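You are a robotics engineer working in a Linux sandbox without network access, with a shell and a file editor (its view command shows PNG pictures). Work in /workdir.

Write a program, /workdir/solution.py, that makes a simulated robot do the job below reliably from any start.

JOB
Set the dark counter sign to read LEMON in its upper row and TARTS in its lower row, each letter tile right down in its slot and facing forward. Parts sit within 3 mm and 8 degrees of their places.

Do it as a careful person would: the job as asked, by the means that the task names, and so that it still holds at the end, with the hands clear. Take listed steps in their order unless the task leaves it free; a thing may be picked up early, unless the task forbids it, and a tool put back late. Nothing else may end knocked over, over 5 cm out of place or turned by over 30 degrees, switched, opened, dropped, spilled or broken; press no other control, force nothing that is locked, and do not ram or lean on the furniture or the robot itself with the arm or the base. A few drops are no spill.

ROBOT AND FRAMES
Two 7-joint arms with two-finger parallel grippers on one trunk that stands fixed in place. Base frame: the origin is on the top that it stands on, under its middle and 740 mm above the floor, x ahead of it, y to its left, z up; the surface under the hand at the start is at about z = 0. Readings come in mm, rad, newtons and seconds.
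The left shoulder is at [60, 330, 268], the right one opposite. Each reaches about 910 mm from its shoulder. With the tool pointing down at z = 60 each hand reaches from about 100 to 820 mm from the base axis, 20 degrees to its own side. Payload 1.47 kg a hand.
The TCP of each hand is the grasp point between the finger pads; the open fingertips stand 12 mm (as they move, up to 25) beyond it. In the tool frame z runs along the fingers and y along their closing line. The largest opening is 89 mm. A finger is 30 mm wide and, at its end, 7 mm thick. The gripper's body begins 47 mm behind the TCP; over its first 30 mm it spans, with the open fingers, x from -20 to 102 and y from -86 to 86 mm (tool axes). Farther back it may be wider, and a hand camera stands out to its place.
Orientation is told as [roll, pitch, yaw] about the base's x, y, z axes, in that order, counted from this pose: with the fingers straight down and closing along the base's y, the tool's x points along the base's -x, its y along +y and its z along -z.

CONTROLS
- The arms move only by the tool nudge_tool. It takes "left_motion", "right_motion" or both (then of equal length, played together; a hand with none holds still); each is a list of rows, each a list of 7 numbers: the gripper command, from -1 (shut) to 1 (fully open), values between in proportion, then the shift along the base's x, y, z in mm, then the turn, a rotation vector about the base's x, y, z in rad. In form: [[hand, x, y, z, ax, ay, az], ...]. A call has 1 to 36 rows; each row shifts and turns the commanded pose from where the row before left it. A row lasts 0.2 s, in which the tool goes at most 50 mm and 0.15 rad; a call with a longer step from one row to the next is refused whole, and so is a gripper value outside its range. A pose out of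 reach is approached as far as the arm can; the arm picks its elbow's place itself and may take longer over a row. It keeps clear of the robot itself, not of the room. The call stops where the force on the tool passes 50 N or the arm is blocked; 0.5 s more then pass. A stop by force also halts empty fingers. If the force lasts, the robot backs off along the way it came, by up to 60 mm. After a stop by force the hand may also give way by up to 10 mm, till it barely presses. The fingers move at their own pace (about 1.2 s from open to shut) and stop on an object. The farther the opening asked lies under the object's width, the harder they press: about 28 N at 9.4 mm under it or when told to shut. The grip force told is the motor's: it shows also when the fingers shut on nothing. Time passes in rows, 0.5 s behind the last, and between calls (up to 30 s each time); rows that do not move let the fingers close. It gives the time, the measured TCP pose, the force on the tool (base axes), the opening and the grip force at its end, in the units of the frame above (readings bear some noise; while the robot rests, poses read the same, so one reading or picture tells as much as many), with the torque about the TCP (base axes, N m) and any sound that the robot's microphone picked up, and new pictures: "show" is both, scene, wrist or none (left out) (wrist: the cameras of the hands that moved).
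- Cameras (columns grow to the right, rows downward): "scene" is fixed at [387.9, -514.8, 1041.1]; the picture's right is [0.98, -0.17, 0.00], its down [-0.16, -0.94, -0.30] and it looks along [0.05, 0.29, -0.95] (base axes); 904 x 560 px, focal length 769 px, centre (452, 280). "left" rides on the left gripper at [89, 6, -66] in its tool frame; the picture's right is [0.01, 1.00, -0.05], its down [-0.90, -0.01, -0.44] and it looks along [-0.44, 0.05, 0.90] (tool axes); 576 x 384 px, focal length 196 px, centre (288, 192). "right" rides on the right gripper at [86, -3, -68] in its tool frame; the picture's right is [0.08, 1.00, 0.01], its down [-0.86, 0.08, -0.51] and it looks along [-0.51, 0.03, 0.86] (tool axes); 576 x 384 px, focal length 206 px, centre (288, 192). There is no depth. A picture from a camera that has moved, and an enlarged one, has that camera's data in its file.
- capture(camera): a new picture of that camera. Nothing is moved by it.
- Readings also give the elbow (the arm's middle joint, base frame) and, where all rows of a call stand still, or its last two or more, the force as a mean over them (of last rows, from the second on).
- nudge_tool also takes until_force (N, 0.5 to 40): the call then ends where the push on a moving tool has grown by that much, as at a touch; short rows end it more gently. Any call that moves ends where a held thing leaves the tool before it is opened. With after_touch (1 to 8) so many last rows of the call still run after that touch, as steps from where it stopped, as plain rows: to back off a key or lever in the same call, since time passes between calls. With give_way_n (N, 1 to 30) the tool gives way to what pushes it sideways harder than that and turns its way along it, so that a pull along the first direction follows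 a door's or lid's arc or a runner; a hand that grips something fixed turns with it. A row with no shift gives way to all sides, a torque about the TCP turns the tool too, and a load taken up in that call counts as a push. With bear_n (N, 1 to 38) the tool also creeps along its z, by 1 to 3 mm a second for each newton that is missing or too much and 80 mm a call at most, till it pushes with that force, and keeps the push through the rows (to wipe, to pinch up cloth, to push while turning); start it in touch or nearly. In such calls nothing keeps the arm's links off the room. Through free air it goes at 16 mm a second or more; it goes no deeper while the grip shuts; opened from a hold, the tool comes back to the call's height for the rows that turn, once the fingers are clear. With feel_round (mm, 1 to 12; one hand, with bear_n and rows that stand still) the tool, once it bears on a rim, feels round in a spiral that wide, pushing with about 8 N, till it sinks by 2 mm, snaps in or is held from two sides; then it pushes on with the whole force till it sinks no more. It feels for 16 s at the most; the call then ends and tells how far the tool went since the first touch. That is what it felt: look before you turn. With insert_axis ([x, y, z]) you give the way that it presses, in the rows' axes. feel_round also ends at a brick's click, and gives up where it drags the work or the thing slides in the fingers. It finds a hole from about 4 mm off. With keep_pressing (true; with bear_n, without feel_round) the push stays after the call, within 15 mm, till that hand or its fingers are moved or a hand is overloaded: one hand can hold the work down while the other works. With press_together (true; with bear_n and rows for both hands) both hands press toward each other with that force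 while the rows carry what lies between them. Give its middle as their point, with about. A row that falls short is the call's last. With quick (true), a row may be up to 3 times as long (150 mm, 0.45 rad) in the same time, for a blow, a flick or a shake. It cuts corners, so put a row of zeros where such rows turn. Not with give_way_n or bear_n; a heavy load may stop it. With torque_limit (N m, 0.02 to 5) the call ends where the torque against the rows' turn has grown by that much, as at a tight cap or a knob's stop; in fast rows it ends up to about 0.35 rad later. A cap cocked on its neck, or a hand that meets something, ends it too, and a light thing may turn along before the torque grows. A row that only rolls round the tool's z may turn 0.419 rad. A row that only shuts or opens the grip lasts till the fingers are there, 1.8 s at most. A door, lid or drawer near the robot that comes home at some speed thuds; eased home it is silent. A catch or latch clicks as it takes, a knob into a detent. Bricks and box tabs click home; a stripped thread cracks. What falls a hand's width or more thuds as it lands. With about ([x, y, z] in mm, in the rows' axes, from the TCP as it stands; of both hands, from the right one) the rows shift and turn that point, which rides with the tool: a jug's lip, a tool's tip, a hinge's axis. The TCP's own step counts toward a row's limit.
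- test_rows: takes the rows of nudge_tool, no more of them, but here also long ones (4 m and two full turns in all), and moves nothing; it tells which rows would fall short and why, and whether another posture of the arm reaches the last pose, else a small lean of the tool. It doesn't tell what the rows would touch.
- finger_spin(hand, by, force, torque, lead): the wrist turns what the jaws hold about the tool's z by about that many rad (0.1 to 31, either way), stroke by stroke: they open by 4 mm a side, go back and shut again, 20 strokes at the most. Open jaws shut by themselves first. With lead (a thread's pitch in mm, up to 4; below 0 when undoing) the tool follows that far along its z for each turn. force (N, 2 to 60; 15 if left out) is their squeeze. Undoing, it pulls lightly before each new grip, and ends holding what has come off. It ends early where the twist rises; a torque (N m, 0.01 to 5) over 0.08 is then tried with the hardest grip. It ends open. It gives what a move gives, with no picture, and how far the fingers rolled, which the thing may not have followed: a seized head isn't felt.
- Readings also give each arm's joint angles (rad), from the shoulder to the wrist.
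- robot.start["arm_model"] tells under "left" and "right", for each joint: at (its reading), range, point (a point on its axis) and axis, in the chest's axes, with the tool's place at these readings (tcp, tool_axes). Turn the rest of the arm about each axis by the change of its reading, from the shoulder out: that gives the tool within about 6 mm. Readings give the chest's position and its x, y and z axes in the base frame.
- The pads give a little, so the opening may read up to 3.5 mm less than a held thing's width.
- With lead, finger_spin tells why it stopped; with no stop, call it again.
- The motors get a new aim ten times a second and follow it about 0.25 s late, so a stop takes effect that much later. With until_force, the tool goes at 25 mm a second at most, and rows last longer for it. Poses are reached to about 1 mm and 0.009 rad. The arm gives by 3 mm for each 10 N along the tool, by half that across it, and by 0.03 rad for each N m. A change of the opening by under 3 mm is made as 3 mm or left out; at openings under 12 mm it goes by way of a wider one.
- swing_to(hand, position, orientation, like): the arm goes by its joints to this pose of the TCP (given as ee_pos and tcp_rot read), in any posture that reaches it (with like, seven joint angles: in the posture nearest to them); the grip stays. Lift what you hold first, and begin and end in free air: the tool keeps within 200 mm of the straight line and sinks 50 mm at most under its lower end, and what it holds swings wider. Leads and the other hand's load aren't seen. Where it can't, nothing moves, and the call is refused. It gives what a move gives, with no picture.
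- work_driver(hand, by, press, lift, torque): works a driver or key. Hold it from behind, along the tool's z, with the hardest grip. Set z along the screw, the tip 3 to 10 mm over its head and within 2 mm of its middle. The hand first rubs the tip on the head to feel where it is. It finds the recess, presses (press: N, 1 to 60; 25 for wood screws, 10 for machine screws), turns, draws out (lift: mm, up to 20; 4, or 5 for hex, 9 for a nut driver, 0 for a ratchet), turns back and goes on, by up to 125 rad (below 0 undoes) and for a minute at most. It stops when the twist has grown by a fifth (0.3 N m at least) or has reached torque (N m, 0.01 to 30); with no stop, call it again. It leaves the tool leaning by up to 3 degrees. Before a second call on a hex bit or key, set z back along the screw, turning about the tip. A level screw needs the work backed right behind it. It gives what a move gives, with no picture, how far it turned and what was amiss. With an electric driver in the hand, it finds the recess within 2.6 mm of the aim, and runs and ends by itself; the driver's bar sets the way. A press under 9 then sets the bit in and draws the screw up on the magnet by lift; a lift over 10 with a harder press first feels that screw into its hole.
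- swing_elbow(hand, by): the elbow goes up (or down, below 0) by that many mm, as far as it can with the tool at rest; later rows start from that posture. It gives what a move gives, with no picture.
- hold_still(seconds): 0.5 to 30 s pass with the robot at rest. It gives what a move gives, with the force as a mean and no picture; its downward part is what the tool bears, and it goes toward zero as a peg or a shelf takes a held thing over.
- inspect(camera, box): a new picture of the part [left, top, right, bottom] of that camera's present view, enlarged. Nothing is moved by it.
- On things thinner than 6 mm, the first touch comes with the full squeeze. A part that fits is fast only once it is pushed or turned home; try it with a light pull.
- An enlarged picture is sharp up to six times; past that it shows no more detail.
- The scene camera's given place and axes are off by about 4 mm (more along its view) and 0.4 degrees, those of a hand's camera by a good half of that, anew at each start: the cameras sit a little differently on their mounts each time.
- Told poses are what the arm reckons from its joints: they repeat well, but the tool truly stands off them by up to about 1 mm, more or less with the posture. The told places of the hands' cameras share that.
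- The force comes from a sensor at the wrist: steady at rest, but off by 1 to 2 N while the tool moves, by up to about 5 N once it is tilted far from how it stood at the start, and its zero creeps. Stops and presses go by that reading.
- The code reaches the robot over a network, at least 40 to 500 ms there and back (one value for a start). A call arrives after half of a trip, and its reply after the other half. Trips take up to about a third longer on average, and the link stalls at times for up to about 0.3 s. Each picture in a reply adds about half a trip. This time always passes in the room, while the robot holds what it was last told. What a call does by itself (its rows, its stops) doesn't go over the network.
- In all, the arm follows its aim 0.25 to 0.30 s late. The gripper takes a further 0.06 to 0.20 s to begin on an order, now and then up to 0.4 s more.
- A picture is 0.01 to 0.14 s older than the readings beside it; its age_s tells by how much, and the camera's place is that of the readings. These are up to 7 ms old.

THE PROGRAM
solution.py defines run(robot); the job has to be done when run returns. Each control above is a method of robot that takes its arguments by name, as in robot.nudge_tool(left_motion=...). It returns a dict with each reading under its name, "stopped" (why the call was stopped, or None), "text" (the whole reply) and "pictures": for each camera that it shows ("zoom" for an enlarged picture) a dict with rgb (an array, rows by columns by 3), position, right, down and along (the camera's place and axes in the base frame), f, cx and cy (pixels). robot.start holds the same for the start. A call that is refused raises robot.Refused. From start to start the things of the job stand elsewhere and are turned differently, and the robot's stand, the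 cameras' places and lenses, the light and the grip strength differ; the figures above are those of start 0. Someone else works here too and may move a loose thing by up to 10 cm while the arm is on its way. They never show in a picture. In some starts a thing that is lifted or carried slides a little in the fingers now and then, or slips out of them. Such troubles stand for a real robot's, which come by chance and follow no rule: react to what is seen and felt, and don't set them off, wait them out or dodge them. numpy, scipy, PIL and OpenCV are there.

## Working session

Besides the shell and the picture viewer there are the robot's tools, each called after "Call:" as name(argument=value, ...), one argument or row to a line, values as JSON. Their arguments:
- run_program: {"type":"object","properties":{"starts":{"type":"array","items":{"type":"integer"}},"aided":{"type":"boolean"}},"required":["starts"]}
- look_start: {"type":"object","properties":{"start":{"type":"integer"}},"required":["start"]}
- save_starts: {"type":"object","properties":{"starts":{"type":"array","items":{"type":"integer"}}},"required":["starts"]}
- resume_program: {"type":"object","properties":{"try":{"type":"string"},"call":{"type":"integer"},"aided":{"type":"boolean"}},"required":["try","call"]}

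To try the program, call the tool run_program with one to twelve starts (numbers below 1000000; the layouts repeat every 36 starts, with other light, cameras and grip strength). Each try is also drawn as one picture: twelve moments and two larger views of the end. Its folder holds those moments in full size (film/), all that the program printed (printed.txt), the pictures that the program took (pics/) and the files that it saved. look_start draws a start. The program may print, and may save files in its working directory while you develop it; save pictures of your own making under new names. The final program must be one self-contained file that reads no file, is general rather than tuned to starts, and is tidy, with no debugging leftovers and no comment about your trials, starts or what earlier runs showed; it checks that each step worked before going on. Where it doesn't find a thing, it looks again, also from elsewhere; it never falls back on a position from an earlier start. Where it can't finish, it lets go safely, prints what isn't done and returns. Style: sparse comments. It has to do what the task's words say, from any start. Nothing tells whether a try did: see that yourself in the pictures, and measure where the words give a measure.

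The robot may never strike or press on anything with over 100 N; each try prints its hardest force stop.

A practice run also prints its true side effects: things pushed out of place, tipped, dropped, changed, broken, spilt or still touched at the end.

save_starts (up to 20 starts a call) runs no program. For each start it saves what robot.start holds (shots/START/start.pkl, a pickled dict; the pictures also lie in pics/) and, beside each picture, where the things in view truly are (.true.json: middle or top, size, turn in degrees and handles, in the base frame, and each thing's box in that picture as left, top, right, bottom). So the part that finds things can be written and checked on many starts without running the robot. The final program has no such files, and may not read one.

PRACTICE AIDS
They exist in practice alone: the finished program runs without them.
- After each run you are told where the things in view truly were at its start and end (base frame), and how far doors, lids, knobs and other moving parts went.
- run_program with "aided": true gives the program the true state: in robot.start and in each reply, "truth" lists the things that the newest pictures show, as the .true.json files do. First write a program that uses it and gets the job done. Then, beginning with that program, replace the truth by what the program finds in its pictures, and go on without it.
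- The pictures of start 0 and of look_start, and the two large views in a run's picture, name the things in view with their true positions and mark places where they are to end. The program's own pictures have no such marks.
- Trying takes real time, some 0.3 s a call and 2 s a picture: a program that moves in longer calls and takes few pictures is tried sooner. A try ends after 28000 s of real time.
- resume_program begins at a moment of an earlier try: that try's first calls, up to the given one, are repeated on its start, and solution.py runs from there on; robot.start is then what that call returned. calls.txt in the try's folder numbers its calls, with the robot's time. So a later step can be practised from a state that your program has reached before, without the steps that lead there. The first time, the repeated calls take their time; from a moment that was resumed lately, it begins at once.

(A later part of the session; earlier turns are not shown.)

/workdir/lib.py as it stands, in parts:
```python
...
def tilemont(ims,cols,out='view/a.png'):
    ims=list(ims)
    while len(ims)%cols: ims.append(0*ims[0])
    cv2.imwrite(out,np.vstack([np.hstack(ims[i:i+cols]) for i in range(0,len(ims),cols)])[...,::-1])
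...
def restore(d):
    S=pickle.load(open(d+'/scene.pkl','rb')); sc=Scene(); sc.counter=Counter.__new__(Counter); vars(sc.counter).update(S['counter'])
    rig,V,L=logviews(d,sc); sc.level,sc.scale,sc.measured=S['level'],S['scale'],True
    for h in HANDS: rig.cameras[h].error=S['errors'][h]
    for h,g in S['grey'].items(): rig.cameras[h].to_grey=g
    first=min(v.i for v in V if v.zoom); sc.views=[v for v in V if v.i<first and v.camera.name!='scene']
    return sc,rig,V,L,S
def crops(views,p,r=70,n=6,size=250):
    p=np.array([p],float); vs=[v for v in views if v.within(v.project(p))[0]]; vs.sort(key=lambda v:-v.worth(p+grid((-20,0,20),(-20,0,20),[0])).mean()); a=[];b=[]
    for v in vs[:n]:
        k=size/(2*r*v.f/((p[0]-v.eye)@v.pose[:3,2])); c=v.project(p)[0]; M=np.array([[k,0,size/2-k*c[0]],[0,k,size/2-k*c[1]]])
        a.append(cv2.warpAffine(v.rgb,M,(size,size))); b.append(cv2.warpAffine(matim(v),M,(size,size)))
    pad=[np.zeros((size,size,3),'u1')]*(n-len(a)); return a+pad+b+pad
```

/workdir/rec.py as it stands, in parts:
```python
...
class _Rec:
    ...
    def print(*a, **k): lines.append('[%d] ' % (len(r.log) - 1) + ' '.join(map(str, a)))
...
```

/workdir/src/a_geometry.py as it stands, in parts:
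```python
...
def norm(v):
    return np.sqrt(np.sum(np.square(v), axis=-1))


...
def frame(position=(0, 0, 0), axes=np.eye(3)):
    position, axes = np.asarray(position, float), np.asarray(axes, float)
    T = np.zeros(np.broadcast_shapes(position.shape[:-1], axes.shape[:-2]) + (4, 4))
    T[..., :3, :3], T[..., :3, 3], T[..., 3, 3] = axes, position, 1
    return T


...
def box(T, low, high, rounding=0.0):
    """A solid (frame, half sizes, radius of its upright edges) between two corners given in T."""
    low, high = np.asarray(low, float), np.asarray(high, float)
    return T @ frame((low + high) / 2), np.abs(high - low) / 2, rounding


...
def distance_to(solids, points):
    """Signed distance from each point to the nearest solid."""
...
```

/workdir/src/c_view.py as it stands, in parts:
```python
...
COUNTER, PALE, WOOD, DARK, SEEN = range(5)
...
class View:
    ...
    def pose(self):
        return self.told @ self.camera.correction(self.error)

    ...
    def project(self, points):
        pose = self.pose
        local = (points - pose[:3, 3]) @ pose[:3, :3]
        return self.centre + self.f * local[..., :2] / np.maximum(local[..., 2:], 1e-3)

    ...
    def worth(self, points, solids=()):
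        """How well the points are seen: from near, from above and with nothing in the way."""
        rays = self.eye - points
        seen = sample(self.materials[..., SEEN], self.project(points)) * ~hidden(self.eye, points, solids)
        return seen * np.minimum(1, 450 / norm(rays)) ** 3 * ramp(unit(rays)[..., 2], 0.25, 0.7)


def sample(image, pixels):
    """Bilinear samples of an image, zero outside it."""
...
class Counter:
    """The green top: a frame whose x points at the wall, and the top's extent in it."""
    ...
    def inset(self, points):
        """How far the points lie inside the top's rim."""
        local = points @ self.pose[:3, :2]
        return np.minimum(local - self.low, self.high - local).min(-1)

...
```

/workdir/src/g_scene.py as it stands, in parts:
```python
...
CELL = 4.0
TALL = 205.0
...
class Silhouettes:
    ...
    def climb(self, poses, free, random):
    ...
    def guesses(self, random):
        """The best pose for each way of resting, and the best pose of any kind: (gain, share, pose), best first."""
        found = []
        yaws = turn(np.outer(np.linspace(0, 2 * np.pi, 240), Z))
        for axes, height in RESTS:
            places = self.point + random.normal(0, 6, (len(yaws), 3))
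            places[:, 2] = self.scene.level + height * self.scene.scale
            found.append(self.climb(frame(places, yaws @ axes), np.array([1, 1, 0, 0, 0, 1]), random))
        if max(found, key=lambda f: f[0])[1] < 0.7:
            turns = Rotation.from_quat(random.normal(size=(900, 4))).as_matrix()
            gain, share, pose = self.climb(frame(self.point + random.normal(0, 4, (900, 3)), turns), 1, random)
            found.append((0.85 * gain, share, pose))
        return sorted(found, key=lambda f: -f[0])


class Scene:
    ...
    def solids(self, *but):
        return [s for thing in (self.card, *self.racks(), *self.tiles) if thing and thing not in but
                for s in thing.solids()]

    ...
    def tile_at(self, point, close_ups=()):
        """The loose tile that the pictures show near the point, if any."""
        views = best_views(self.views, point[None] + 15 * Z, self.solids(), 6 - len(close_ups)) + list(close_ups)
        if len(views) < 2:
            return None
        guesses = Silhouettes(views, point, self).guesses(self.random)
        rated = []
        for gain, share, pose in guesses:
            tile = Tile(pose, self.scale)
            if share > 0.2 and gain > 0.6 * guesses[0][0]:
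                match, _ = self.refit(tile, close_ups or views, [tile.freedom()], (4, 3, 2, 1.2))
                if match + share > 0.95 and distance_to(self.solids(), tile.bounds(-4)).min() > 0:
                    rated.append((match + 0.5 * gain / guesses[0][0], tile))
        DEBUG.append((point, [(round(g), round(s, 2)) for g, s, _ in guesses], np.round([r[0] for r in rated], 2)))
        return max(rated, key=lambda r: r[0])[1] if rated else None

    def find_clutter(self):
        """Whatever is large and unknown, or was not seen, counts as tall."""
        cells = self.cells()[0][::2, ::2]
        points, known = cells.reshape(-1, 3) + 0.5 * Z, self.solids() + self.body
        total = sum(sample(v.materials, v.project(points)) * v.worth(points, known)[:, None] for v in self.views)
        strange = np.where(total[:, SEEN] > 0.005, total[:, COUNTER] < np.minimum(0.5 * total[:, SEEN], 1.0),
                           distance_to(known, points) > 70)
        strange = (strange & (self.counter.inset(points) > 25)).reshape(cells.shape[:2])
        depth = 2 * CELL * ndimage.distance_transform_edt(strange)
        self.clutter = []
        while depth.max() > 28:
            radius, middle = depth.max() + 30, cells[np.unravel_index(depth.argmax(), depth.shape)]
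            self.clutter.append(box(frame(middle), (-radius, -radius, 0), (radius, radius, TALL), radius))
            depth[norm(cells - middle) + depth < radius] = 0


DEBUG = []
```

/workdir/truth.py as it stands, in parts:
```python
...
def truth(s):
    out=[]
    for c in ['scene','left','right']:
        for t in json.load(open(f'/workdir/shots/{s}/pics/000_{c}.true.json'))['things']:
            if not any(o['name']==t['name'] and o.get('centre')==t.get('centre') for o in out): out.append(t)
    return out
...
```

```bash
cd /workdir && cat lib.py rec.py dry.py exp/read.py t_scene.py truth.py t_eval.py
```

```text
import glob
for _f in sorted(glob.glob('/workdir/src/*.py')): exec(compile(open(_f).read(),_f,'exec'))
np.set_printoptions(precision=2,suppress=True,linewidth=170)
from truth import *
def loadlog(d):
    L=pickle.load(open(d+'/log.pkl','rb'))
    for _,_,o in L:
        if isinstance(o,dict):
            for p in o['pictures'].values(): p['rgb']=cv2.imdecode(p['rgb'],1)
    return L
class Refused(Exception): pass
class Fake:
    Refused=Refused
    def __init__(s,st): s.start=st
def logviews(d,scene=None):
    scene=scene or Scene(); L=loadlog(d); rig=Rig(Fake(L[0][2]),scene); V=[]
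    for i,(n,k,o) in enumerate(L):
        if not isinstance(o,dict): continue
        if 'left_ee_pos' in o: rig.now=o
        for c,p in o['pictures'].items():
            v=rig.view(k['camera'] if c=='zoom' else c,p); v.i=i; v.zoom=c=='zoom'; v.width=rig.width(v.camera.name) if v.camera.name!='scene' else 0; v.truth=o.get('truth'); V.append(v)
        if i==0 and scene.counter is None: scene.counter=Counter(V)
    return rig,V,L
def tilemont(ims,cols,out='view/a.png'):
    ims=list(ims)
    while len(ims)%cols: ims.append(0*ims[0])
    cv2.imwrite(out,np.vstack([np.hstack(ims[i:i+cols]) for i in range(0,len(ims),cols)])[...,::-1])
def drawout(os,k=1):
    im=cv2.resize(os[0].view.rgb,None,fx=k,fy=k,interpolation=cv2.INTER_CUBIC)
    P=lambda p:tuple(np.rint(((p+.5)*k-.5)*16).astype(int))
    for o in os:
        a=o.view.project(o._placed(o.points-o.extents*.6)); b=o.view.project(o._placed(o.points+o.extents*.6))
        good=(o.weights>.1)&(abs(o.misses())<.2+2.5*o.spread()) if o.found is not None else np.ones(len(a),bool)
        for p,q,g in zip(a,b,good): cv2.line(im,P(p),P(q),(0,80,255) if g else (255,0,0),1,cv2.LINE_AA,4)
    return im
def logtruth(L):
    T=[]
    for _,_,o in L:
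        for t in (o.get('truth') or []) if isinstance(o,dict) else []:
            if 'centre' in t and not any(u['name']==t['name'] and norm(np.subtract(u['centre'],t['centre']))<5 for u in T): T.append(t)
    return T
def matim(v):
    return (v.materials[...,:4]@np.array([(0,90,0),(255,255,255),(230,160,40),(150,30,30)])+(1-v.materials[...,4:])*(v.rgb*.5+(0,0,120))).clip(0,255).astype('u1')
def restore(d):
    S=pickle.load(open(d+'/scene.pkl','rb')); sc=Scene(); sc.counter=Counter.__new__(Counter); vars(sc.counter).update(S['counter'])
    rig,V,L=logviews(d,sc); sc.level,sc.scale,sc.measured=S['level'],S['scale'],True
    for h in HANDS: rig.cameras[h].error=S['errors'][h]
    for h,g in S['grey'].items(): rig.cameras[h].to_grey=g
    first=min(v.i for v in V if v.zoom); sc.views=[v for v in V if v.i<first and v.camera.name!='scene']
    return sc,rig,V,L,S
def crops(views,p,r=70,n=6,size=250):
    p=np.array([p],float); vs=[v for v in views if v.within(v.project(p))[0]]; vs.sort(key=lambda v:-v.worth(p+grid((-20,0,20),(-20,0,20),[0])).mean()); a=[];b=[]
    for v in vs[:n]:
        k=size/(2*r*v.f/((p[0]-v.eye)@v.pose[:3,2])); c=v.project(p)[0]; M=np.array([[k,0,size/2-k*c[0]],[0,k,size/2-k*c[1]]])
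        a.append(cv2.warpAffine(v.rgb,M,(size,size))); b.append(cv2.warpAffine(matim(v),M,(size,size)))
    pad=[np.zeros((size,size,3),'u1')]*(n-len(a)); return a+pad+b+pad


# ---- development recorder
_run = run
class _Rec:
    def __init__(s, robot):
        s._r = robot; s.log = []; s.start = robot.start; s.Refused = robot.Refused; s._add('start', {}, robot.start)
    def _add(s, name, k, o):
        if isinstance(o, dict):
            o = dict(o); o['pictures'] = {c: {**p, 'rgb': cv2.imencode('.png', np.asarray(p['rgb']))[1]} for c, p in o.get('pictures', {}).items()}
        s.log.append((name, k, o))
    def __getattr__(s, name):
        def f(**k):
            try: o = getattr(s._r, name)(**k)
            except s._r.Refused as e:
                s._add(name, k, str(e)); raise
            s._add(name, k, o); return o
        return f
def run(robot):
    import pickle, time, traceback, builtins
    global print
    r = _Rec(robot); t = time.time(); lines = []
    def print(*a, **k): lines.append('[%d] ' % (len(r.log) - 1) + ' '.join(map(str, a)))
    try: _run(r)
    except Exception: print(traceback.format_exc())
    pickle.dump(r.log, open('log.pkl', 'wb'))
    print('calls', len(r.log), 'pics', sum(len(o['pictures']) for _, _, o in r.log if isinstance(o, dict)), 'real %.0f' % (time.time() - t), 'cpu %.0f' % time.process_time())
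    open('out.txt', 'w').write('\n'.join(lines) + '\n'); builtins.print('\n'.join(lines)[-500:])
# dry run of the survey against a kinematic stand-in that replays the nearest recorded picture
exec(open('lib.py').read())
import sys,time
L=loadlog(sys.argv[1])
class Dry(Fake):
    def __init__(s):
        s.start=L[0][2]; s.now=dict(s.start); s.arms={h:Arm(s.start['arm_model'][h],s.start['chest position']) for h in HANDS}
        s.w={h:[o['pictures'][h] for n,k,o in L if n=='capture' and k['camera']==h] for h in HANDS}; s.z={h:[o['pictures']['zoom'] for n,k,o in L if n=='inspect' and k['camera']==h] for h in HANDS}
    def set(s,h,q):
        T=s.arms[h].pose(q); s.now={**s.now,'stopped':None,h+'_joint angles':list(q),h+'_ee_pos':T[:3,3],h+'_tcp_rot':Rotation.from_matrix(T[:3,:3]@TOOL_DOWN).as_euler('xyz')}; return s.now
    def swing_to(s,hand,like,**k): return s.set(hand,np.array(like))
    def nudge_tool(s,**k):
        h='left' if 'left_motion' in k else 'right'; q=np.array(s.now[h+'_joint angles'])
        for r in k[h+'_motion']:
            T=s.arms[h].pose(q); q=s.arms[h].follow(frame(T[:3,3]+r[1:4],turn(r[4:])@T[:3,:3]),q)[0][0]
        s.now[h+'_width']=89*(r[0]+1)/2; return s.set(h,q)
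    def capture(s,camera): s.w[camera].append(s.w[camera].pop(0)); return {'pictures':{camera:s.w[camera][-1]}}
    def inspect(s,camera,box): s.z[camera].append(s.z[camera].pop(0)); return {'pictures':{'zoom':s.z[camera][-1]}}
scene=Scene(); rig=Rig(Dry(),scene); scout=Scout(rig,scene); t=time.time()
scout.look_round()
try: scout.survey()
except Trouble as e: print(e); scene.measured=True; scout.survey()
print(len(scene.views),len(scene.tiles),time.time()-t); n=[0]
def en(): n[0]+=1; return n[0]>2
scout.read_tiles(en); print(time.time()-t)
def run(robot):
    import pickle
    scene=Scene(); rig=Rig(robot,scene); scout=Scout(rig,scene)
    scout.look_round(); scout.survey(); print('surveyed',len(scene.tiles),rig.now['time_s'])
    scout.read_tiles(lambda:False)
    print('read',''.join(t.letter or '-' for t in scene.tiles),rig.now['time_s'])
    pickle.dump(dict(faces=[f[1:] for f in FACES],tiles=[(t.pose,t.letter,t.seat and (scene.racks().index(t.seat.rack),*t.seat[1:])) for t in scene.tiles],racks=[r.pose for r in scene.racks()],card=scene.card and (scene.card.pose,scene.card.scale),clutter=scene.clutter,level=scene.level,scale=scene.scale,counter=vars(scene.counter),errors={h:rig.cameras[h].error for h in HANDS},grey={h:c.to_grey for h,c in rig.cameras.items()}),open('scene.pkl','wb'))
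exec(open('lib.py').read())
import sys,time
def yaw(T): return np.degrees(np.arctan2(T[1,0],T[0,0]))
for d in sys.argv[1:]:
    try: sc,rig,V,L,S=restore(d)
    except FileNotFoundError: continue
    T=logtruth(L); t0=time.time(); sc.find_stands(); t1=time.time(); out=[]
    for th in (sc.card,sc.sign,*sc.blocks):
        if not th: print('missing'); continue
        t=min([t for t in T if 'tile' not in t['name']],key=lambda t:norm(th.pose[:2,3]-t['centre'][:2]))
        out.append('%s %.1f %.1f s%.2f m%.2f'%(t['name'][-4:],norm(th.pose[:2,3]-t['centre'][:2]),(yaw(th.pose)-t['yaw']+180)%360-180,th.score,max(th.matches))+(' L%.0f'%(th.scale*300-t['size'][0]) if th is sc.card else '/%.2f'%min(th.matches)))
    print(d,*out,sep=' | ')
    DEBUG.clear(); sc.find_tiles(); t2=time.time(); sc.find_clutter(); out=[]
    for x in DEBUG:
        t=min(T,key=lambda t:norm(x[0]-t['centre'])); real=norm(x[0]-t['centre'])<35
        if len(x[2]) or real: out.append('%s%s g%d s%.2f %s'%(t['name'][7] if real else x[0].round(),'',*x[1][0],x[2][:3]))
    print('   ',*out,sep=' | '); E=[]
    for th in sc.tiles:
        c=apply(th.pose,[-6*sc.scale*Z])[0]; t=min(T,key=lambda t:norm(c-t['centre'])); E.append(norm(c-t['centre']))
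    print('   ',len(sc.tiles),np.round(E,1),[(*c[0][:2,3].astype(int).tolist(),round(c[2])) for c in sc.clutter],[t['centre'] for t in T if t['name']=='lid'],'time %.1f %.1f'%(t1-t0,t2-t1))
import json, glob, pickle, numpy as np
def truth(s):
    out=[]
    for c in ['scene','left','right']:
        for t in json.load(open(f'/workdir/shots/{s}/pics/000_{c}.true.json'))['things']:
            if not any(o['name']==t['name'] and o.get('centre')==t.get('centre') for o in out): out.append(t)
    return out
def start(s): return pickle.load(open(f'/workdir/shots/{s}/start.pkl','rb'))
exec(open('lib.py').read())
import sys,collections
F=collections.defaultdict(list)
for d in sys.argv[1:]:
    try: S=pickle.load(open(d+'/scene.pkl','rb'))
    except Exception: continue
    L=pickle.load(open(d+'/log.pkl','rb')); T=[t for t in logtruth(L) if 'tile' in t['name']]; out=[]; got=[]
    def who(P):
        c=apply(P,[-6*S['scale']*Z])[0]; t=min(T,key=lambda t:norm(c-t['centre'])); return t,norm(c-t['centre']),c
    for P,l,seat in S['tiles']:
        t,e,c=who(P); got.append(t); y=(np.degrees(np.arctan2(P[1,0],P[0,0]))-t['yaw']+180)%360-180
        out.append('%s%s %.1f %.0f'%(t['name'][7],'' if seat else '*',e,y)+('' if l and e<3 else ' !%s %s'%(c.round(),P[2,:3].round(1))))
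    print(d,'|'.join(out),'missing',[(t['name'],t['centre']) for t in T if t not in got])
    for ink,sl,P in S['faces']: F[who(P)[0]['name'][7].upper() if np.mean(ink[4:-4,4:-4]>.25)>=.02 else '_'].append((ink,sl))
pickle.dump(dict(F),open('faces.pkl','wb'))
rows=[]
for k in sorted(F):
    ims=[i for i,_ in sorted(F[k],key=lambda f:-f[1] if k!='_' else -f[0].max())][:16]; rows.append(np.hstack(ims+[0*ims[0]]*(16-len(ims))))
im=(255*(1-np.vstack(rows))).clip(0,255).astype('u1'); cv2.imwrite('view/a.png',cv2.resize(np.hstack([im[:252],im[252:]]),None,fx=2,fy=2))
```

View /workdir/start0/pics/000_scene.png

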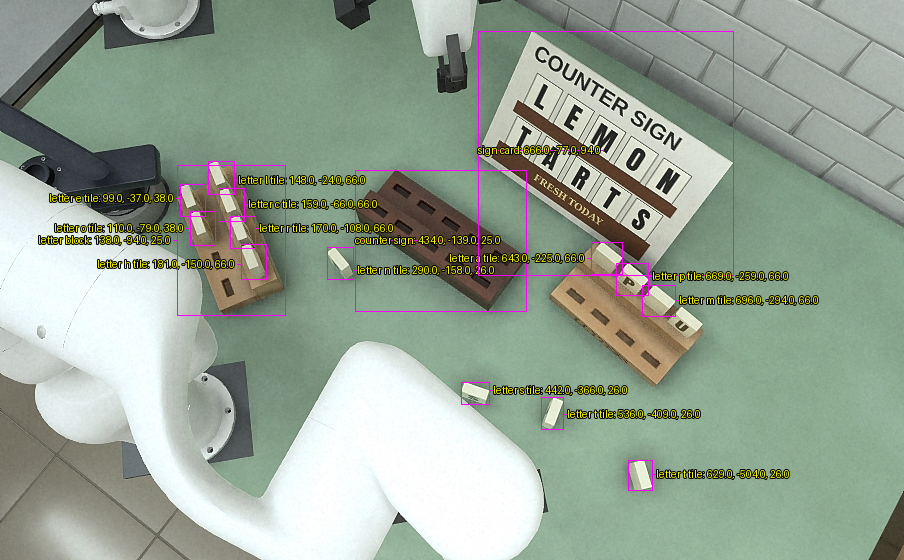

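```bash
cd /workdir && ls runs/008_start0 runs/008_start0/film && cat runs/008_start0/out.txt && python3 -c "
from truth import *
for t in truth(0): print(t)
" | cut -c1-260; head -c 1500 runs/008_start0/calls.txt
```

```text
runs/008_start0:
calls.txt
film
film.png
log.pkl
out.txt
pics
printed.txt
scene.pkl
solution.py

runs/008_start0/film:
00_0s.png
01_10s.png
02_16s.png
03_28s.png
04_49s.png
05_61s.png
06_66s.png
07_79s.png
08_108s.png
09_122s.png
10_130s.png
11_141s.png
[49] calibrated [0.91 0.95 1.   0.92 1.   0.99 0.97 1.   1.   0.97 1.   1.  ] [ 435.  -138.8   -0.6] 227.5
[49] surveyed 14 78.8
[61] Trying another viewpoint: a swing was refused: it found no way there; nothing moved
[85] read ?????????????? 140.7
[85] calls 86 pics 48 real 223 cpu 38
{'name': 'counter sign', 'centre': [434.0, -139.0, 25.0], 'size': [228.0, 91.0, 51.0], 'yaw': 134.0, 'tilt': 0, 'foot_top_z': [0.0, 50.0], 'box': [355, 170, 526, 311]}
{'name': 'letter t tile', 'centre': [629.0, -504.0, 26.0], 'size': [34.0, 13.0, 53.0], 'yaw': 93.0, 'tilt': 0, 'foot_top_z': [0.0, 52.0], 'box': [628, 460, 652, 490]}
{'name': 'letter a tile', 'centre': [643.0, -225.0, 66.0], 'size': [34.0, 13.0, 53.0], 'yaw': 129.0, 'tilt': 0, 'foot_top_z': [40.0, 92.0], 'box': [591, 242, 622, 274]}
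{'name': 'letter r tile', 'centre': [170.0, -108.0, 66.0], 'size': [34.0, 13.0, 53.0], 'yaw': 104.0, 'tilt': 0, 'foot_top_z': [40.0, 92.0], 'box': [230, 216, 255, 248]}
{'name': 'letter t tile', 'centre': [536.0, -409.0, 26.0], 'size': [34.0, 13.0, 53.0], 'yaw': -122.0, 'tilt': 0, 'foot_top_z': [0.0, 52.0], 'box': [541, 397, 563, 429]}
{'name': 'letter s tile', 'centre': [442.0, -366.0, 26.0], 'size': [34.0, 13.0, 53.0], 'yaw': -29.0, 'tilt': 0, 'foot_top_z': [0.0, 52.0], 'box': [461, 382, 489, 404]}
{'name': 'letter l tile', 'centre': [148.0, -24.0, 66.0], 'size': [34.0, 13.0, 53.0], 'yaw': 105.0, 'tilt': 0, 'foot_top_z': [40.0, 92.0], 'box': [208, 161, 234, 194]}
{'name': 'letter e tile', 'centre': [99.0, -37.0, 38.0], 'size': [34.0, 13.0, 53.0], 'yaw': 105.0, 'tilt': 0, 'foot_top_z': [11.0, 64.0], 'box': [180, 184, 205, 216]}
{'name': 'letter m tile', 'centre': [696.0, -294.0, 66.0], 'size': [34.0, 13.0, 53.0], 'yaw': 129.0, 'tilt': 0, 'foot_top_z': [40.0, 92.0], 'box': [642, 285, 675, 316]}
{'name': 'letter o tile', 'centre': [110.0, -79.0, 38.0], 'size': [34.0, 13.0, 53.0], 'yaw': 104.0, 'tilt': 0, 'foot_top_z': [11.0, 64.0], 'box': [190, 211, 215, 245]}
{'name': 'letter n tile', 'centre': [290.0, -158.0, 26.0], 'size': [34.0, 13.0, 53.0], 'yaw': -60.0, 'tilt': 0, 'foot_top_z': [0.0, 52.0], 'box': [327, 247, 353, 279]}
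{'name': 'sign card', 'centre': [666.0, -77.0, 94.0], 'size': [302.0, 149.0, 189.0], 'yaw': -48.0, 'tilt': 0, 'foot_top_z': [0.0, 188.0], 'box': [478, 31, 733, 275]}
{'name': 'letter c tile', 'centre': [159.0, -66.0, 66.0], 'size': [34.0, 13.0, 53.0], 'yaw': -75.0, 'tilt': 0, 'foot_top_z': [40.0, 92.0], 'box': [219, 188, 244, 221]}
{'name': 'letter h tile', 'centre': [181.0, -150.0, 66.0], 'size': [34.0, 13.0, 53.0], 'yaw': -75.0, 'tilt': 0, 'foot_top_z': [40.0, 92.0], 'box': [241, 244, 266, 279]}
{'name': 'letter p tile', 'centre': [669.0, -259.0, 66.0], 'size': [34.0, 13.0, 53.0], 'yaw': -52.0, 'tilt': 0, 'foot_top_z': [40.0, 92.0], 'box': [616, 263, 648, 295]}
{'name': 'letter block', 'centre': [138.0, -94.0, 25.0], 'size': [185.0, 91.0, 51.0], 'yaw': -75.0, 'tilt': 0, 'foot_top_z': [0.0, 50.0], 'box': [177, 165, 285, 315]}
1 2.6 s nudge_tool
2 5.2 s swing_to
3 5.4 s capture
4 8.1 s swing_to
5 8.3 s capture
6 10.4 s nudge_tool
7 13.0 s swing_to
8 13.2 s capture
9 15.9 s swing_to
10 16.1 s capture
11 19.3 s swing_to
12 19.5 s capture
13 22.7 s swing_to
14 22.9 s capture
15 25.3 s swing_to
16 28.3 s swing_to
17 28.5 s capture
18 31.0 s swing_to
19 32.7 s swing_to
20 32.9 s capture
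21 36.7 s swing_to
22 36.9 s capture
23 40.0 s swing_to
24 40.2 s capture
25 48.6 s swing_to
26 48.8 s inspect
27 50.7 s nudge_tool
28 50.9 s inspect
29 54.0 s swing_to
30 54.2 s inspect
31 56.1 s nudge_tool
32 56.2 s inspect
33 58.6 s swing_to
34 58.8 s inspect
35 60.5 s nudge_tool
36 60.7 s inspect
37 63.0 s swing_to
38 66.0 s swing_to
39 66.2 s inspect
40 68.3 s nudge_tool
41 68.5 s inspect
42 70.5 s swing_to
43 70.8 s inspect
44 72.4 s nudge_tool
45 72.6 s inspect
46 76.6 s swing_to
47 76.8 s inspect
48 78.8 s nudge_tool
49 79.0 s inspect
50 101.2 s swing_to
51 101.3 s inspect
52 101.7 s inspect
53 102.1 s inspect
54 102.6 s inspect
55 103.0 s inspect
56 103.4 s inspect
57 103.8 s inspect
58 104.2 s inspect
59 104.7 s inspect
60 108.2 s swing_to
61 111.1 s swing_to
62 114.4 s swing_to
63 117.5 s swing_to
64 117.7 s inspect
65 118.1 s inspect
66 118.6 s inspect
67 119.0 s inspect
68 119.5 s inspect
69 121.7 s swing_to
70 125.1 s swing_to
71 125.3 s inspect
72 125.8 s inspect
73 126.2 s inspect
74 126.7 s inspect
75 129.6 s swing_to
76 129.8 s inspect
77 130.3 s inspect
78 133.5 s swing_to
79 135.3 s swing_to
80 135.5 
```

```bash
cd /workdir && cat > t_lay.py <<'E'
from truth import *
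import collections
C=collections.Counter()
for s in range(36):
    T=[t for t in truth(s) if 'centre' in t]
    sg=[t for t in T if t['name']=='counter sign']
    lv=min(t['foot_top_z'][0] for t in T if 'tile' in t['name'] or 'block' in t['name'] or 'sign' in t['name'])
    loose=''.join(t['name'][7].upper() for t in T if 'tile' in t['name'] and t['foot_top_z'][0]-lv<4)
    near=[t['name'][7] for t in T if 'tile' in t['name'] and sg and np.hypot(*np.subtract(t['centre'],sg[0]['centre'])[:2])<60]
    print(s,loose,near,sum('tile' in t['name'] for t in T),sg and (sg[0]['centre'][:2],sg[0]['yaw']),[ (t['name'],t['centre']) for t in T if not any(k in t['name'] for k in ('tile','block','sign'))])
E
python3 t_lay.py | cut -c1-200
```

```text
0 TTSN [] 13 ([434.0, -139.0], 134.0) []
1 TTSLN [] 14 ([450.0, -192.0], -175.0) []
2 TTSL [] 14 ([292.0, -150.0], -55.0) []
3 TSLN [] 13 ([352.0, -95.0], -157.0) [('lid', [602.0, 399.0, 150.0])]
4 TSN [] 13 ([350.0, 83.0], 172.0) []
5 TSLN [] 13 ([213.0, -234.0], -108.0) []
6 TTSN [] 13 ([231.0, -203.0], -145.0) []
7 TN [] 14 ([322.0, -113.0], 15.0) []
8 TTSL [] 14 ([298.0, -118.0], 46.0) []
9 TTSLN [] 14 ([380.0, -25.0], -137.0) []
10 TTSLN [] 14 ([321.0, -118.0], 66.0) []
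11 TSN [] 13 ([361.0, -19.0], 157.0) []
12 TTSL [] 14 ([292.0, -29.0], -174.0) []
13 TTSN [] 13 ([481.0, -84.0], 64.0) []
14 TTSN [] 13 ([451.0, 42.0], -62.0) []
15 TTSLN [] 13 ([512.0, 26.0], -83.0) []
16 TSL [] 13 ([223.0, -132.0], 26.0) []
17 TTSL [] 12 ([248.0, -327.0], -33.0) [('lid', [609.0, 93.0, 156.0]), ('glass storage jar', [609.0, 93.0, 74.0])]
18 TSL [] 13 ([320.0, -136.0], -157.0) []
19 TTSL [] 13 ([358.0, 184.0], -13.0) []
20 TTSL [] 14 ([259.0, -187.0], -42.0) []
21 TTSL [] 13 ([389.0, 112.0], 26.0) []
22 TTSL [] 12 ([321.0, -243.0], -52.0) [('lid', [612.0, 274.0, 163.0]), ('glass storage jar', [612.0, 274.0, 78.0])]
23 TTSN [] 14 ([449.0, -87.0], -148.0) []
24 TTSLN [] 13 ([350.0, -149.0], 75.0) []
25 TTSLN [] 13 ([357.0, 15.0], 103.0) []
26 TTSN [] 13 ([305.0, 153.0], -99.0) [('lid', [629.0, 599.0, 165.0])]
27 TTSN [] 13 ([311.0, -152.0], 38.0) []
28 TSN [] 13 ([245.0, -201.0], -73.0) []
29 TTSN [] 13 ([423.0, 110.0], -31.0) []
30 TTSLN [] 13 ([363.0, -49.0], -141.0) []
31 TSLN [] 13 ([285.0, -186.0], -160.0) []
32 TTSN [] 13 ([221.0, -215.0], 21.0) []
33 TSN [] 12 ([297.0, -218.0], 100.0) [('glass storage jar', [438.0, 275.0, 81.0])]
34 TTSLN [] 11 ([323.0, -274.0], 94.0) [('lid', [645.0, 216.0, 154.0]), ('glass storage jar', [645.0, 216.0, 71.0])]
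35 TTSLN [] 13 ([342.0, -186.0], 136.0) []
```

```bash
cd /workdir && cat > t_a.py <<'E'
exec(open('lib.py').read())
ims=[]
for d,p in (('5',(350,431,80)),('17',(609,93,80)),('18',(579,465,80))):
    sc,rig,V,L,S=restore('runs/008_start'+d)
    ims+=crops(sc.views,p,r=130,n=6,size=170)
tilemont(ims,6)
E
python3 t_a.py
```

```text
(no output)
```

View /workdir/view/a.png

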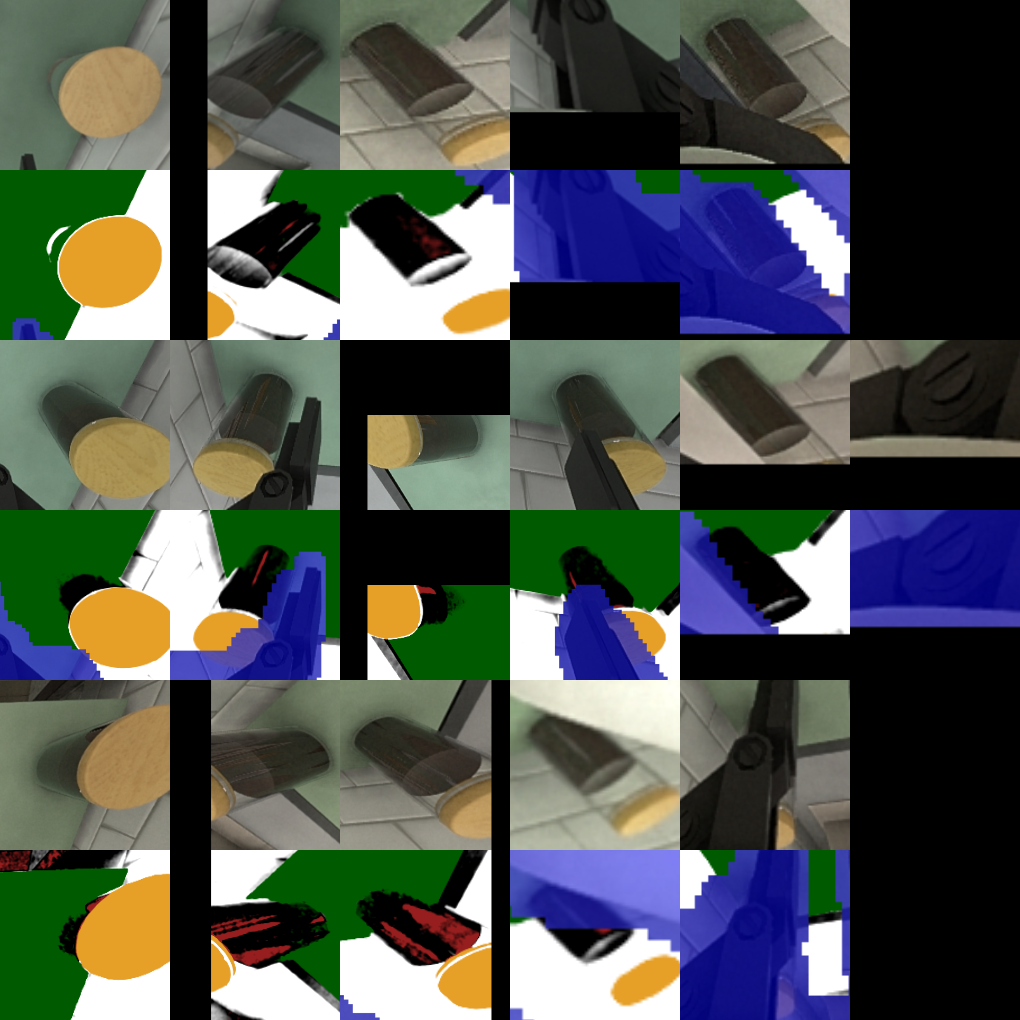

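```bash
cd /workdir && cat > ed.py <<'E'
def sub(f,a,b,n=1):
    p='/workdir/src/'+f if '/' not in f else f; s=open(p).read()
    assert s.count(a)>=1,(f,a)
    assert n==0 or s.count(a)==n,(f,a,s.count(a))
    open(p,'w').write(s.replace(a,b))
def cut(f,a,b,new):
    p='/workdir/src/'+f; s=open(p).read(); i=s.index(a); j=s.index(b,i+len(a)) if b else len(s)
    open(p,'w').write(s[:i]+new+s[j:])
E
python3 - <<'E'
from ed import *
cut('g_scene.py','    def find_clutter(self):','\n\nDEBUG','''    def find_clutter(self):
        """Whatever is large and unknown, or was not seen, counts as tall."""
        cells, known, depth = self.cells()[0][::2, ::2], self.solids() + self.body, 0
        for height in (0, 60, 110, 160):
            points = cells.reshape(-1, 3) + (height + 0.5) * Z
            total = sum(sample(v.materials, v.project(points)) * v.worth(points, known)[:, None] for v in self.views)
            free, apart = total[:, COUNTER] + total[:, PALE] * (height > 0), distance_to(known, points)
            strange = np.where(total[:, SEEN] > 0.005, free < np.minimum(0.4 * total[:, SEEN], 1.0),
                               (apart > 70) & (height == 0))
            strange &= (self.counter.inset(points) > 25) & (apart > 15)
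            depth = np.maximum(depth, 2 * CELL * ndimage.distance_transform_edt(strange.reshape(cells.shape[:2])))
        self.clutter = []
        while depth.max() > 26:
            radius, middle = max(depth.max(), 45) + 20, cells[depth > depth.max() - 0.1][0]
            self.clutter.append(box(frame(middle), (-radius, -radius, 0), (radius, radius, TALL), radius))
            depth[norm(cells - middle) + depth < radius + 10] = 0
''')
sub('g_scene.py','''            found.append(self.climb(frame(places, yaws @ axes), np.array([1, 1, 0, 0, 0, 1]), random))''','''            found.append(self.climb(frame(places, yaws @ axes), np.array([1, 1, 0, 0, 0, 1]), random))''')
sub('g_scene.py','''            if share > 0.2 and gain > 0.6 * guesses[0][0]:''','''            if share > 0.3 and gain > max(0.6 * guesses[0][0], 220 * len(views)):''')
sub('g_scene.py','''rated.append((match + 0.5 * gain / guesses[0][0], tile))''','''rated.append((match + 0.5 * gain / guesses[0][0] + 0.05 * tile.pose[2, 2], tile))''')
E
export OMP_NUM_THREADS=1; (python3 t_scene.py runs/008_start{0,5,17,18} > o1.txt 2>&1 &  python3 t_scene.py runs/008_start{20,21,29} > o2.txt 2>&1; wait); cat o1.txt o2.txt
```

```text
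runs/008_start0 | card 2.3 0.6 s1.31 m0.76 L4 | sign 1.4 0.3 s1.38 m0.83/0.37 | lock 0.7 -0.5 s1.27 m0.83/0.55 | lock 0.7 -0.4 s1.15 m0.66/0.37
    | t g4754 s0.69 [1.39 1.36 0.81] | s g7035 s0.72 [1.41] | n g5710 s0.66 [1.41 1.32] | t g6621 s0.71 [1.4  0.75]
    14 [0.9 1.3 0.4 0.6 1.  0.8 0.7 0.6 0.9 0.8 1.1 0.9 0.8 1. ] [(271, 461, 65), (931, -485, 65), (248, 495, 65), (213, -426, 65), (150, -398, 65), (576, -719, 65), (971, -457, 65), (898, -587, 65), (932, -553, 65), (977, -508, 65), (-30, -263, 65), (813, -672, 65), (892, -514, 65), (1050, -434, 65), (333, 422, 65)] [[275.0, 468.0, 160.0]] time 6.6 13.2
runs/008_start5 | card 3.4 0.7 s1.26 m0.68 L4 | sign 0.5 0.4 s1.27 m0.85/0.38 | lock 2.0 -0.4 s1.25 m0.78/0.57 | lock 0.5 -0.2 s1.17 m0.68/0.47
    | l g3704 s0.62 [1.41 1.22] | n g4387 s0.65 [1.36 1.32] | t g3569 s0.69 [1.45 1.41 0.83] | s g3733 s0.68 [1.37 0.89 1.32]
    14 [1.5 1.3 2.  1.9 1.5 0.7 1.  0.8 1.  0.7 0.7 1.2 1.4 0.9] [(744, -588, 84), (771, -571, 84), (798, -554, 84), (579, -701, 71), (707, -620, 69), (617, -687, 68), (644, -670, 68), (671, -653, 68), (819, -512, 68), (455, -789, 65), (529, -742, 65), (493, -775, 65), (858, -544, 65), (892, -523, 65), (345, 418, 65), (425, -817, 65), (855, -480, 65), (345, -811, 65), (73, -245, 65)] [[350.0, 431.0, 159.0]] time 5.9 11.9
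runs/008_start17 | card 8.8 0.5 s1.26 m0.54 L-20 | sign 1.0 -0.5 s0.99 m0.94/0.52 | lock 0.1 0.3 s0.99 m0.82/0.52 | lock 0.8 0.1 s0.93 m0.73/0.44
    | l g5981 s0.77 [1.43] | s g3941 s0.69 [1.44 1.37 0.79] | t g2658 s0.67 [1.45 0.89 1.13] | t g4334 s0.63 [1.48 1.41 0.85] | [ 515. -456.   47.] g1217 s0.45 [0.84] | n g3456 s0.56 [1.38 1.34] | s g0 s0.00 []
    15 [  1.3   0.9   0.8   0.9   1.1   0.8   1.1   1.    0.4   1.1   1.8   1.    0.6 164.5   1.2] [(348, -931, 71), (307, -932, 67), (612, 95, 67), (180, -466, 65), (185, -386, 65), (76, -911, 65), (123, -918, 65), (170, -926, 65), (318, -367, 65), (391, -962, 65), (439, -970, 65), (-2, -898, 65), (364, -382, 65)] [[609.0, 93.0, 156.0]] time 4.7 14.6
runs/008_start18 | card 2.4 -0.7 s1.23 m0.70 L2 | sign 1.1 -0.0 s1.34 m0.90/0.52 | lock 0.7 -0.2 s1.27 m0.83/0.47 | lock 0.5 0.1 s1.22 m0.74/0.47
    | t g7200 s0.71 [1.44 0.82] | l g9456 s0.78 [1.35] | n g3258 s0.66 [1.37 1.26] | s g6634 s0.69 [1.46 1.38 0.79]
    14 [1.1 1.5 1.4 0.9 1.3 1.1 1.5 0.9 1.2 0.8 1.  0.8 0.9 0.9] [(580, 463, 69), (729, -703, 68), (-38, -124, 65), (66, -211, 65), (630, -737, 65), (696, -652, 65)] [[579.0, 465.0, 154.0]] time 7.0 12.4
runs/008_start20 | card 1.0 0.2 s1.22 m0.58 L4 | sign 0.7 -0.5 s1.15 m0.80/0.42 | lock 0.4 -0.3 s1.18 m0.78/0.50 | lock 1.1 -0.3 s1.00 m0.70/0.51
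    | t g5435 s0.74 [1.43 0.76] | l g4299 s0.69 [1.5  1.44 0.91] | t g3925 s0.70 [1.41 1.35 0.86] | [ 147. -364.   99.] g777 s0.52 [1.21] | t g-522 s-0.20 [] | a g-52 s-0.03 [] | n g-48 s-0.05 []
    14 [  0.5   0.2   0.5   0.2   0.9   0.5   0.4   0.2   0.7   0.4   0.8   1.2   1.4 116.4] [(412, 302, 68), (-82, -510, 65), (308, -830, 65), (429, 345, 65), (461, 392, 65), (-149, -409, 65), (74, -165, 65), (357, -829, 65), (403, -813, 65), (472, -792, 65), (680, -771, 65)] [[408.0, 301.0, 157.0]] time 8.0 13.2
runs/008_start21 | card 1.7 0.2 s1.26 m0.90 L4 | sign 0.9 0.3 s1.35 m0.89/0.38 | lock 0.3 -0.3 s1.31 m0.72/0.47 | lock 1.8 0.5 s1.21 m0.71/0.49
    | l g4796 s0.74 [1.44 0.81] | t g6585 s0.72 [1.3  0.77] | s g7129 s0.80 [1.24] | t g3254 s0.57 [1.34 1.36]
    14 [1.1 1.1 1.2 1.1 1.3 1.4 1.6 1.8 1.8 2.2 1.5 1.1 0.8 1.5] [(997, 85, 71), (-52, 236, 68), (-25, 253, 68), (967, 104, 67), (161, 361, 65), (29, 241, 65), (344, 71, 65)] [[973.0, 104.0, 153.0]] time 4.8 7.6
runs/008_start29 | card 1.4 -0.3 s1.32 m0.84 L1 | sign 0.2 -0.2 s1.38 m0.93/0.45 | lock 1.4 -0.1 s1.32 m0.83/0.50 | lock 1.1 0.0 s1.17 m0.81/0.44
    | t g5981 s0.66 [1.48 1.12 0.86] | t g3522 s0.62 [1.48 1.4 ] | s g4105 s0.67 [1.45 1.39] | n g2421 s0.59 [1.47 0.98 0.87] | r g40 s0.02 []
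    14 [1.8 1.6 1.7 1.4 1.4 1.6 1.6 1.7 1.1 1.2 1.4 1.  1.3 1.3] [(1092, -88, 67), (1135, -95, 65), (999, -77, 65), (1042, -83, 65)] [[1068.0, -88.0, 150.0]] time 6.6 9.8
```

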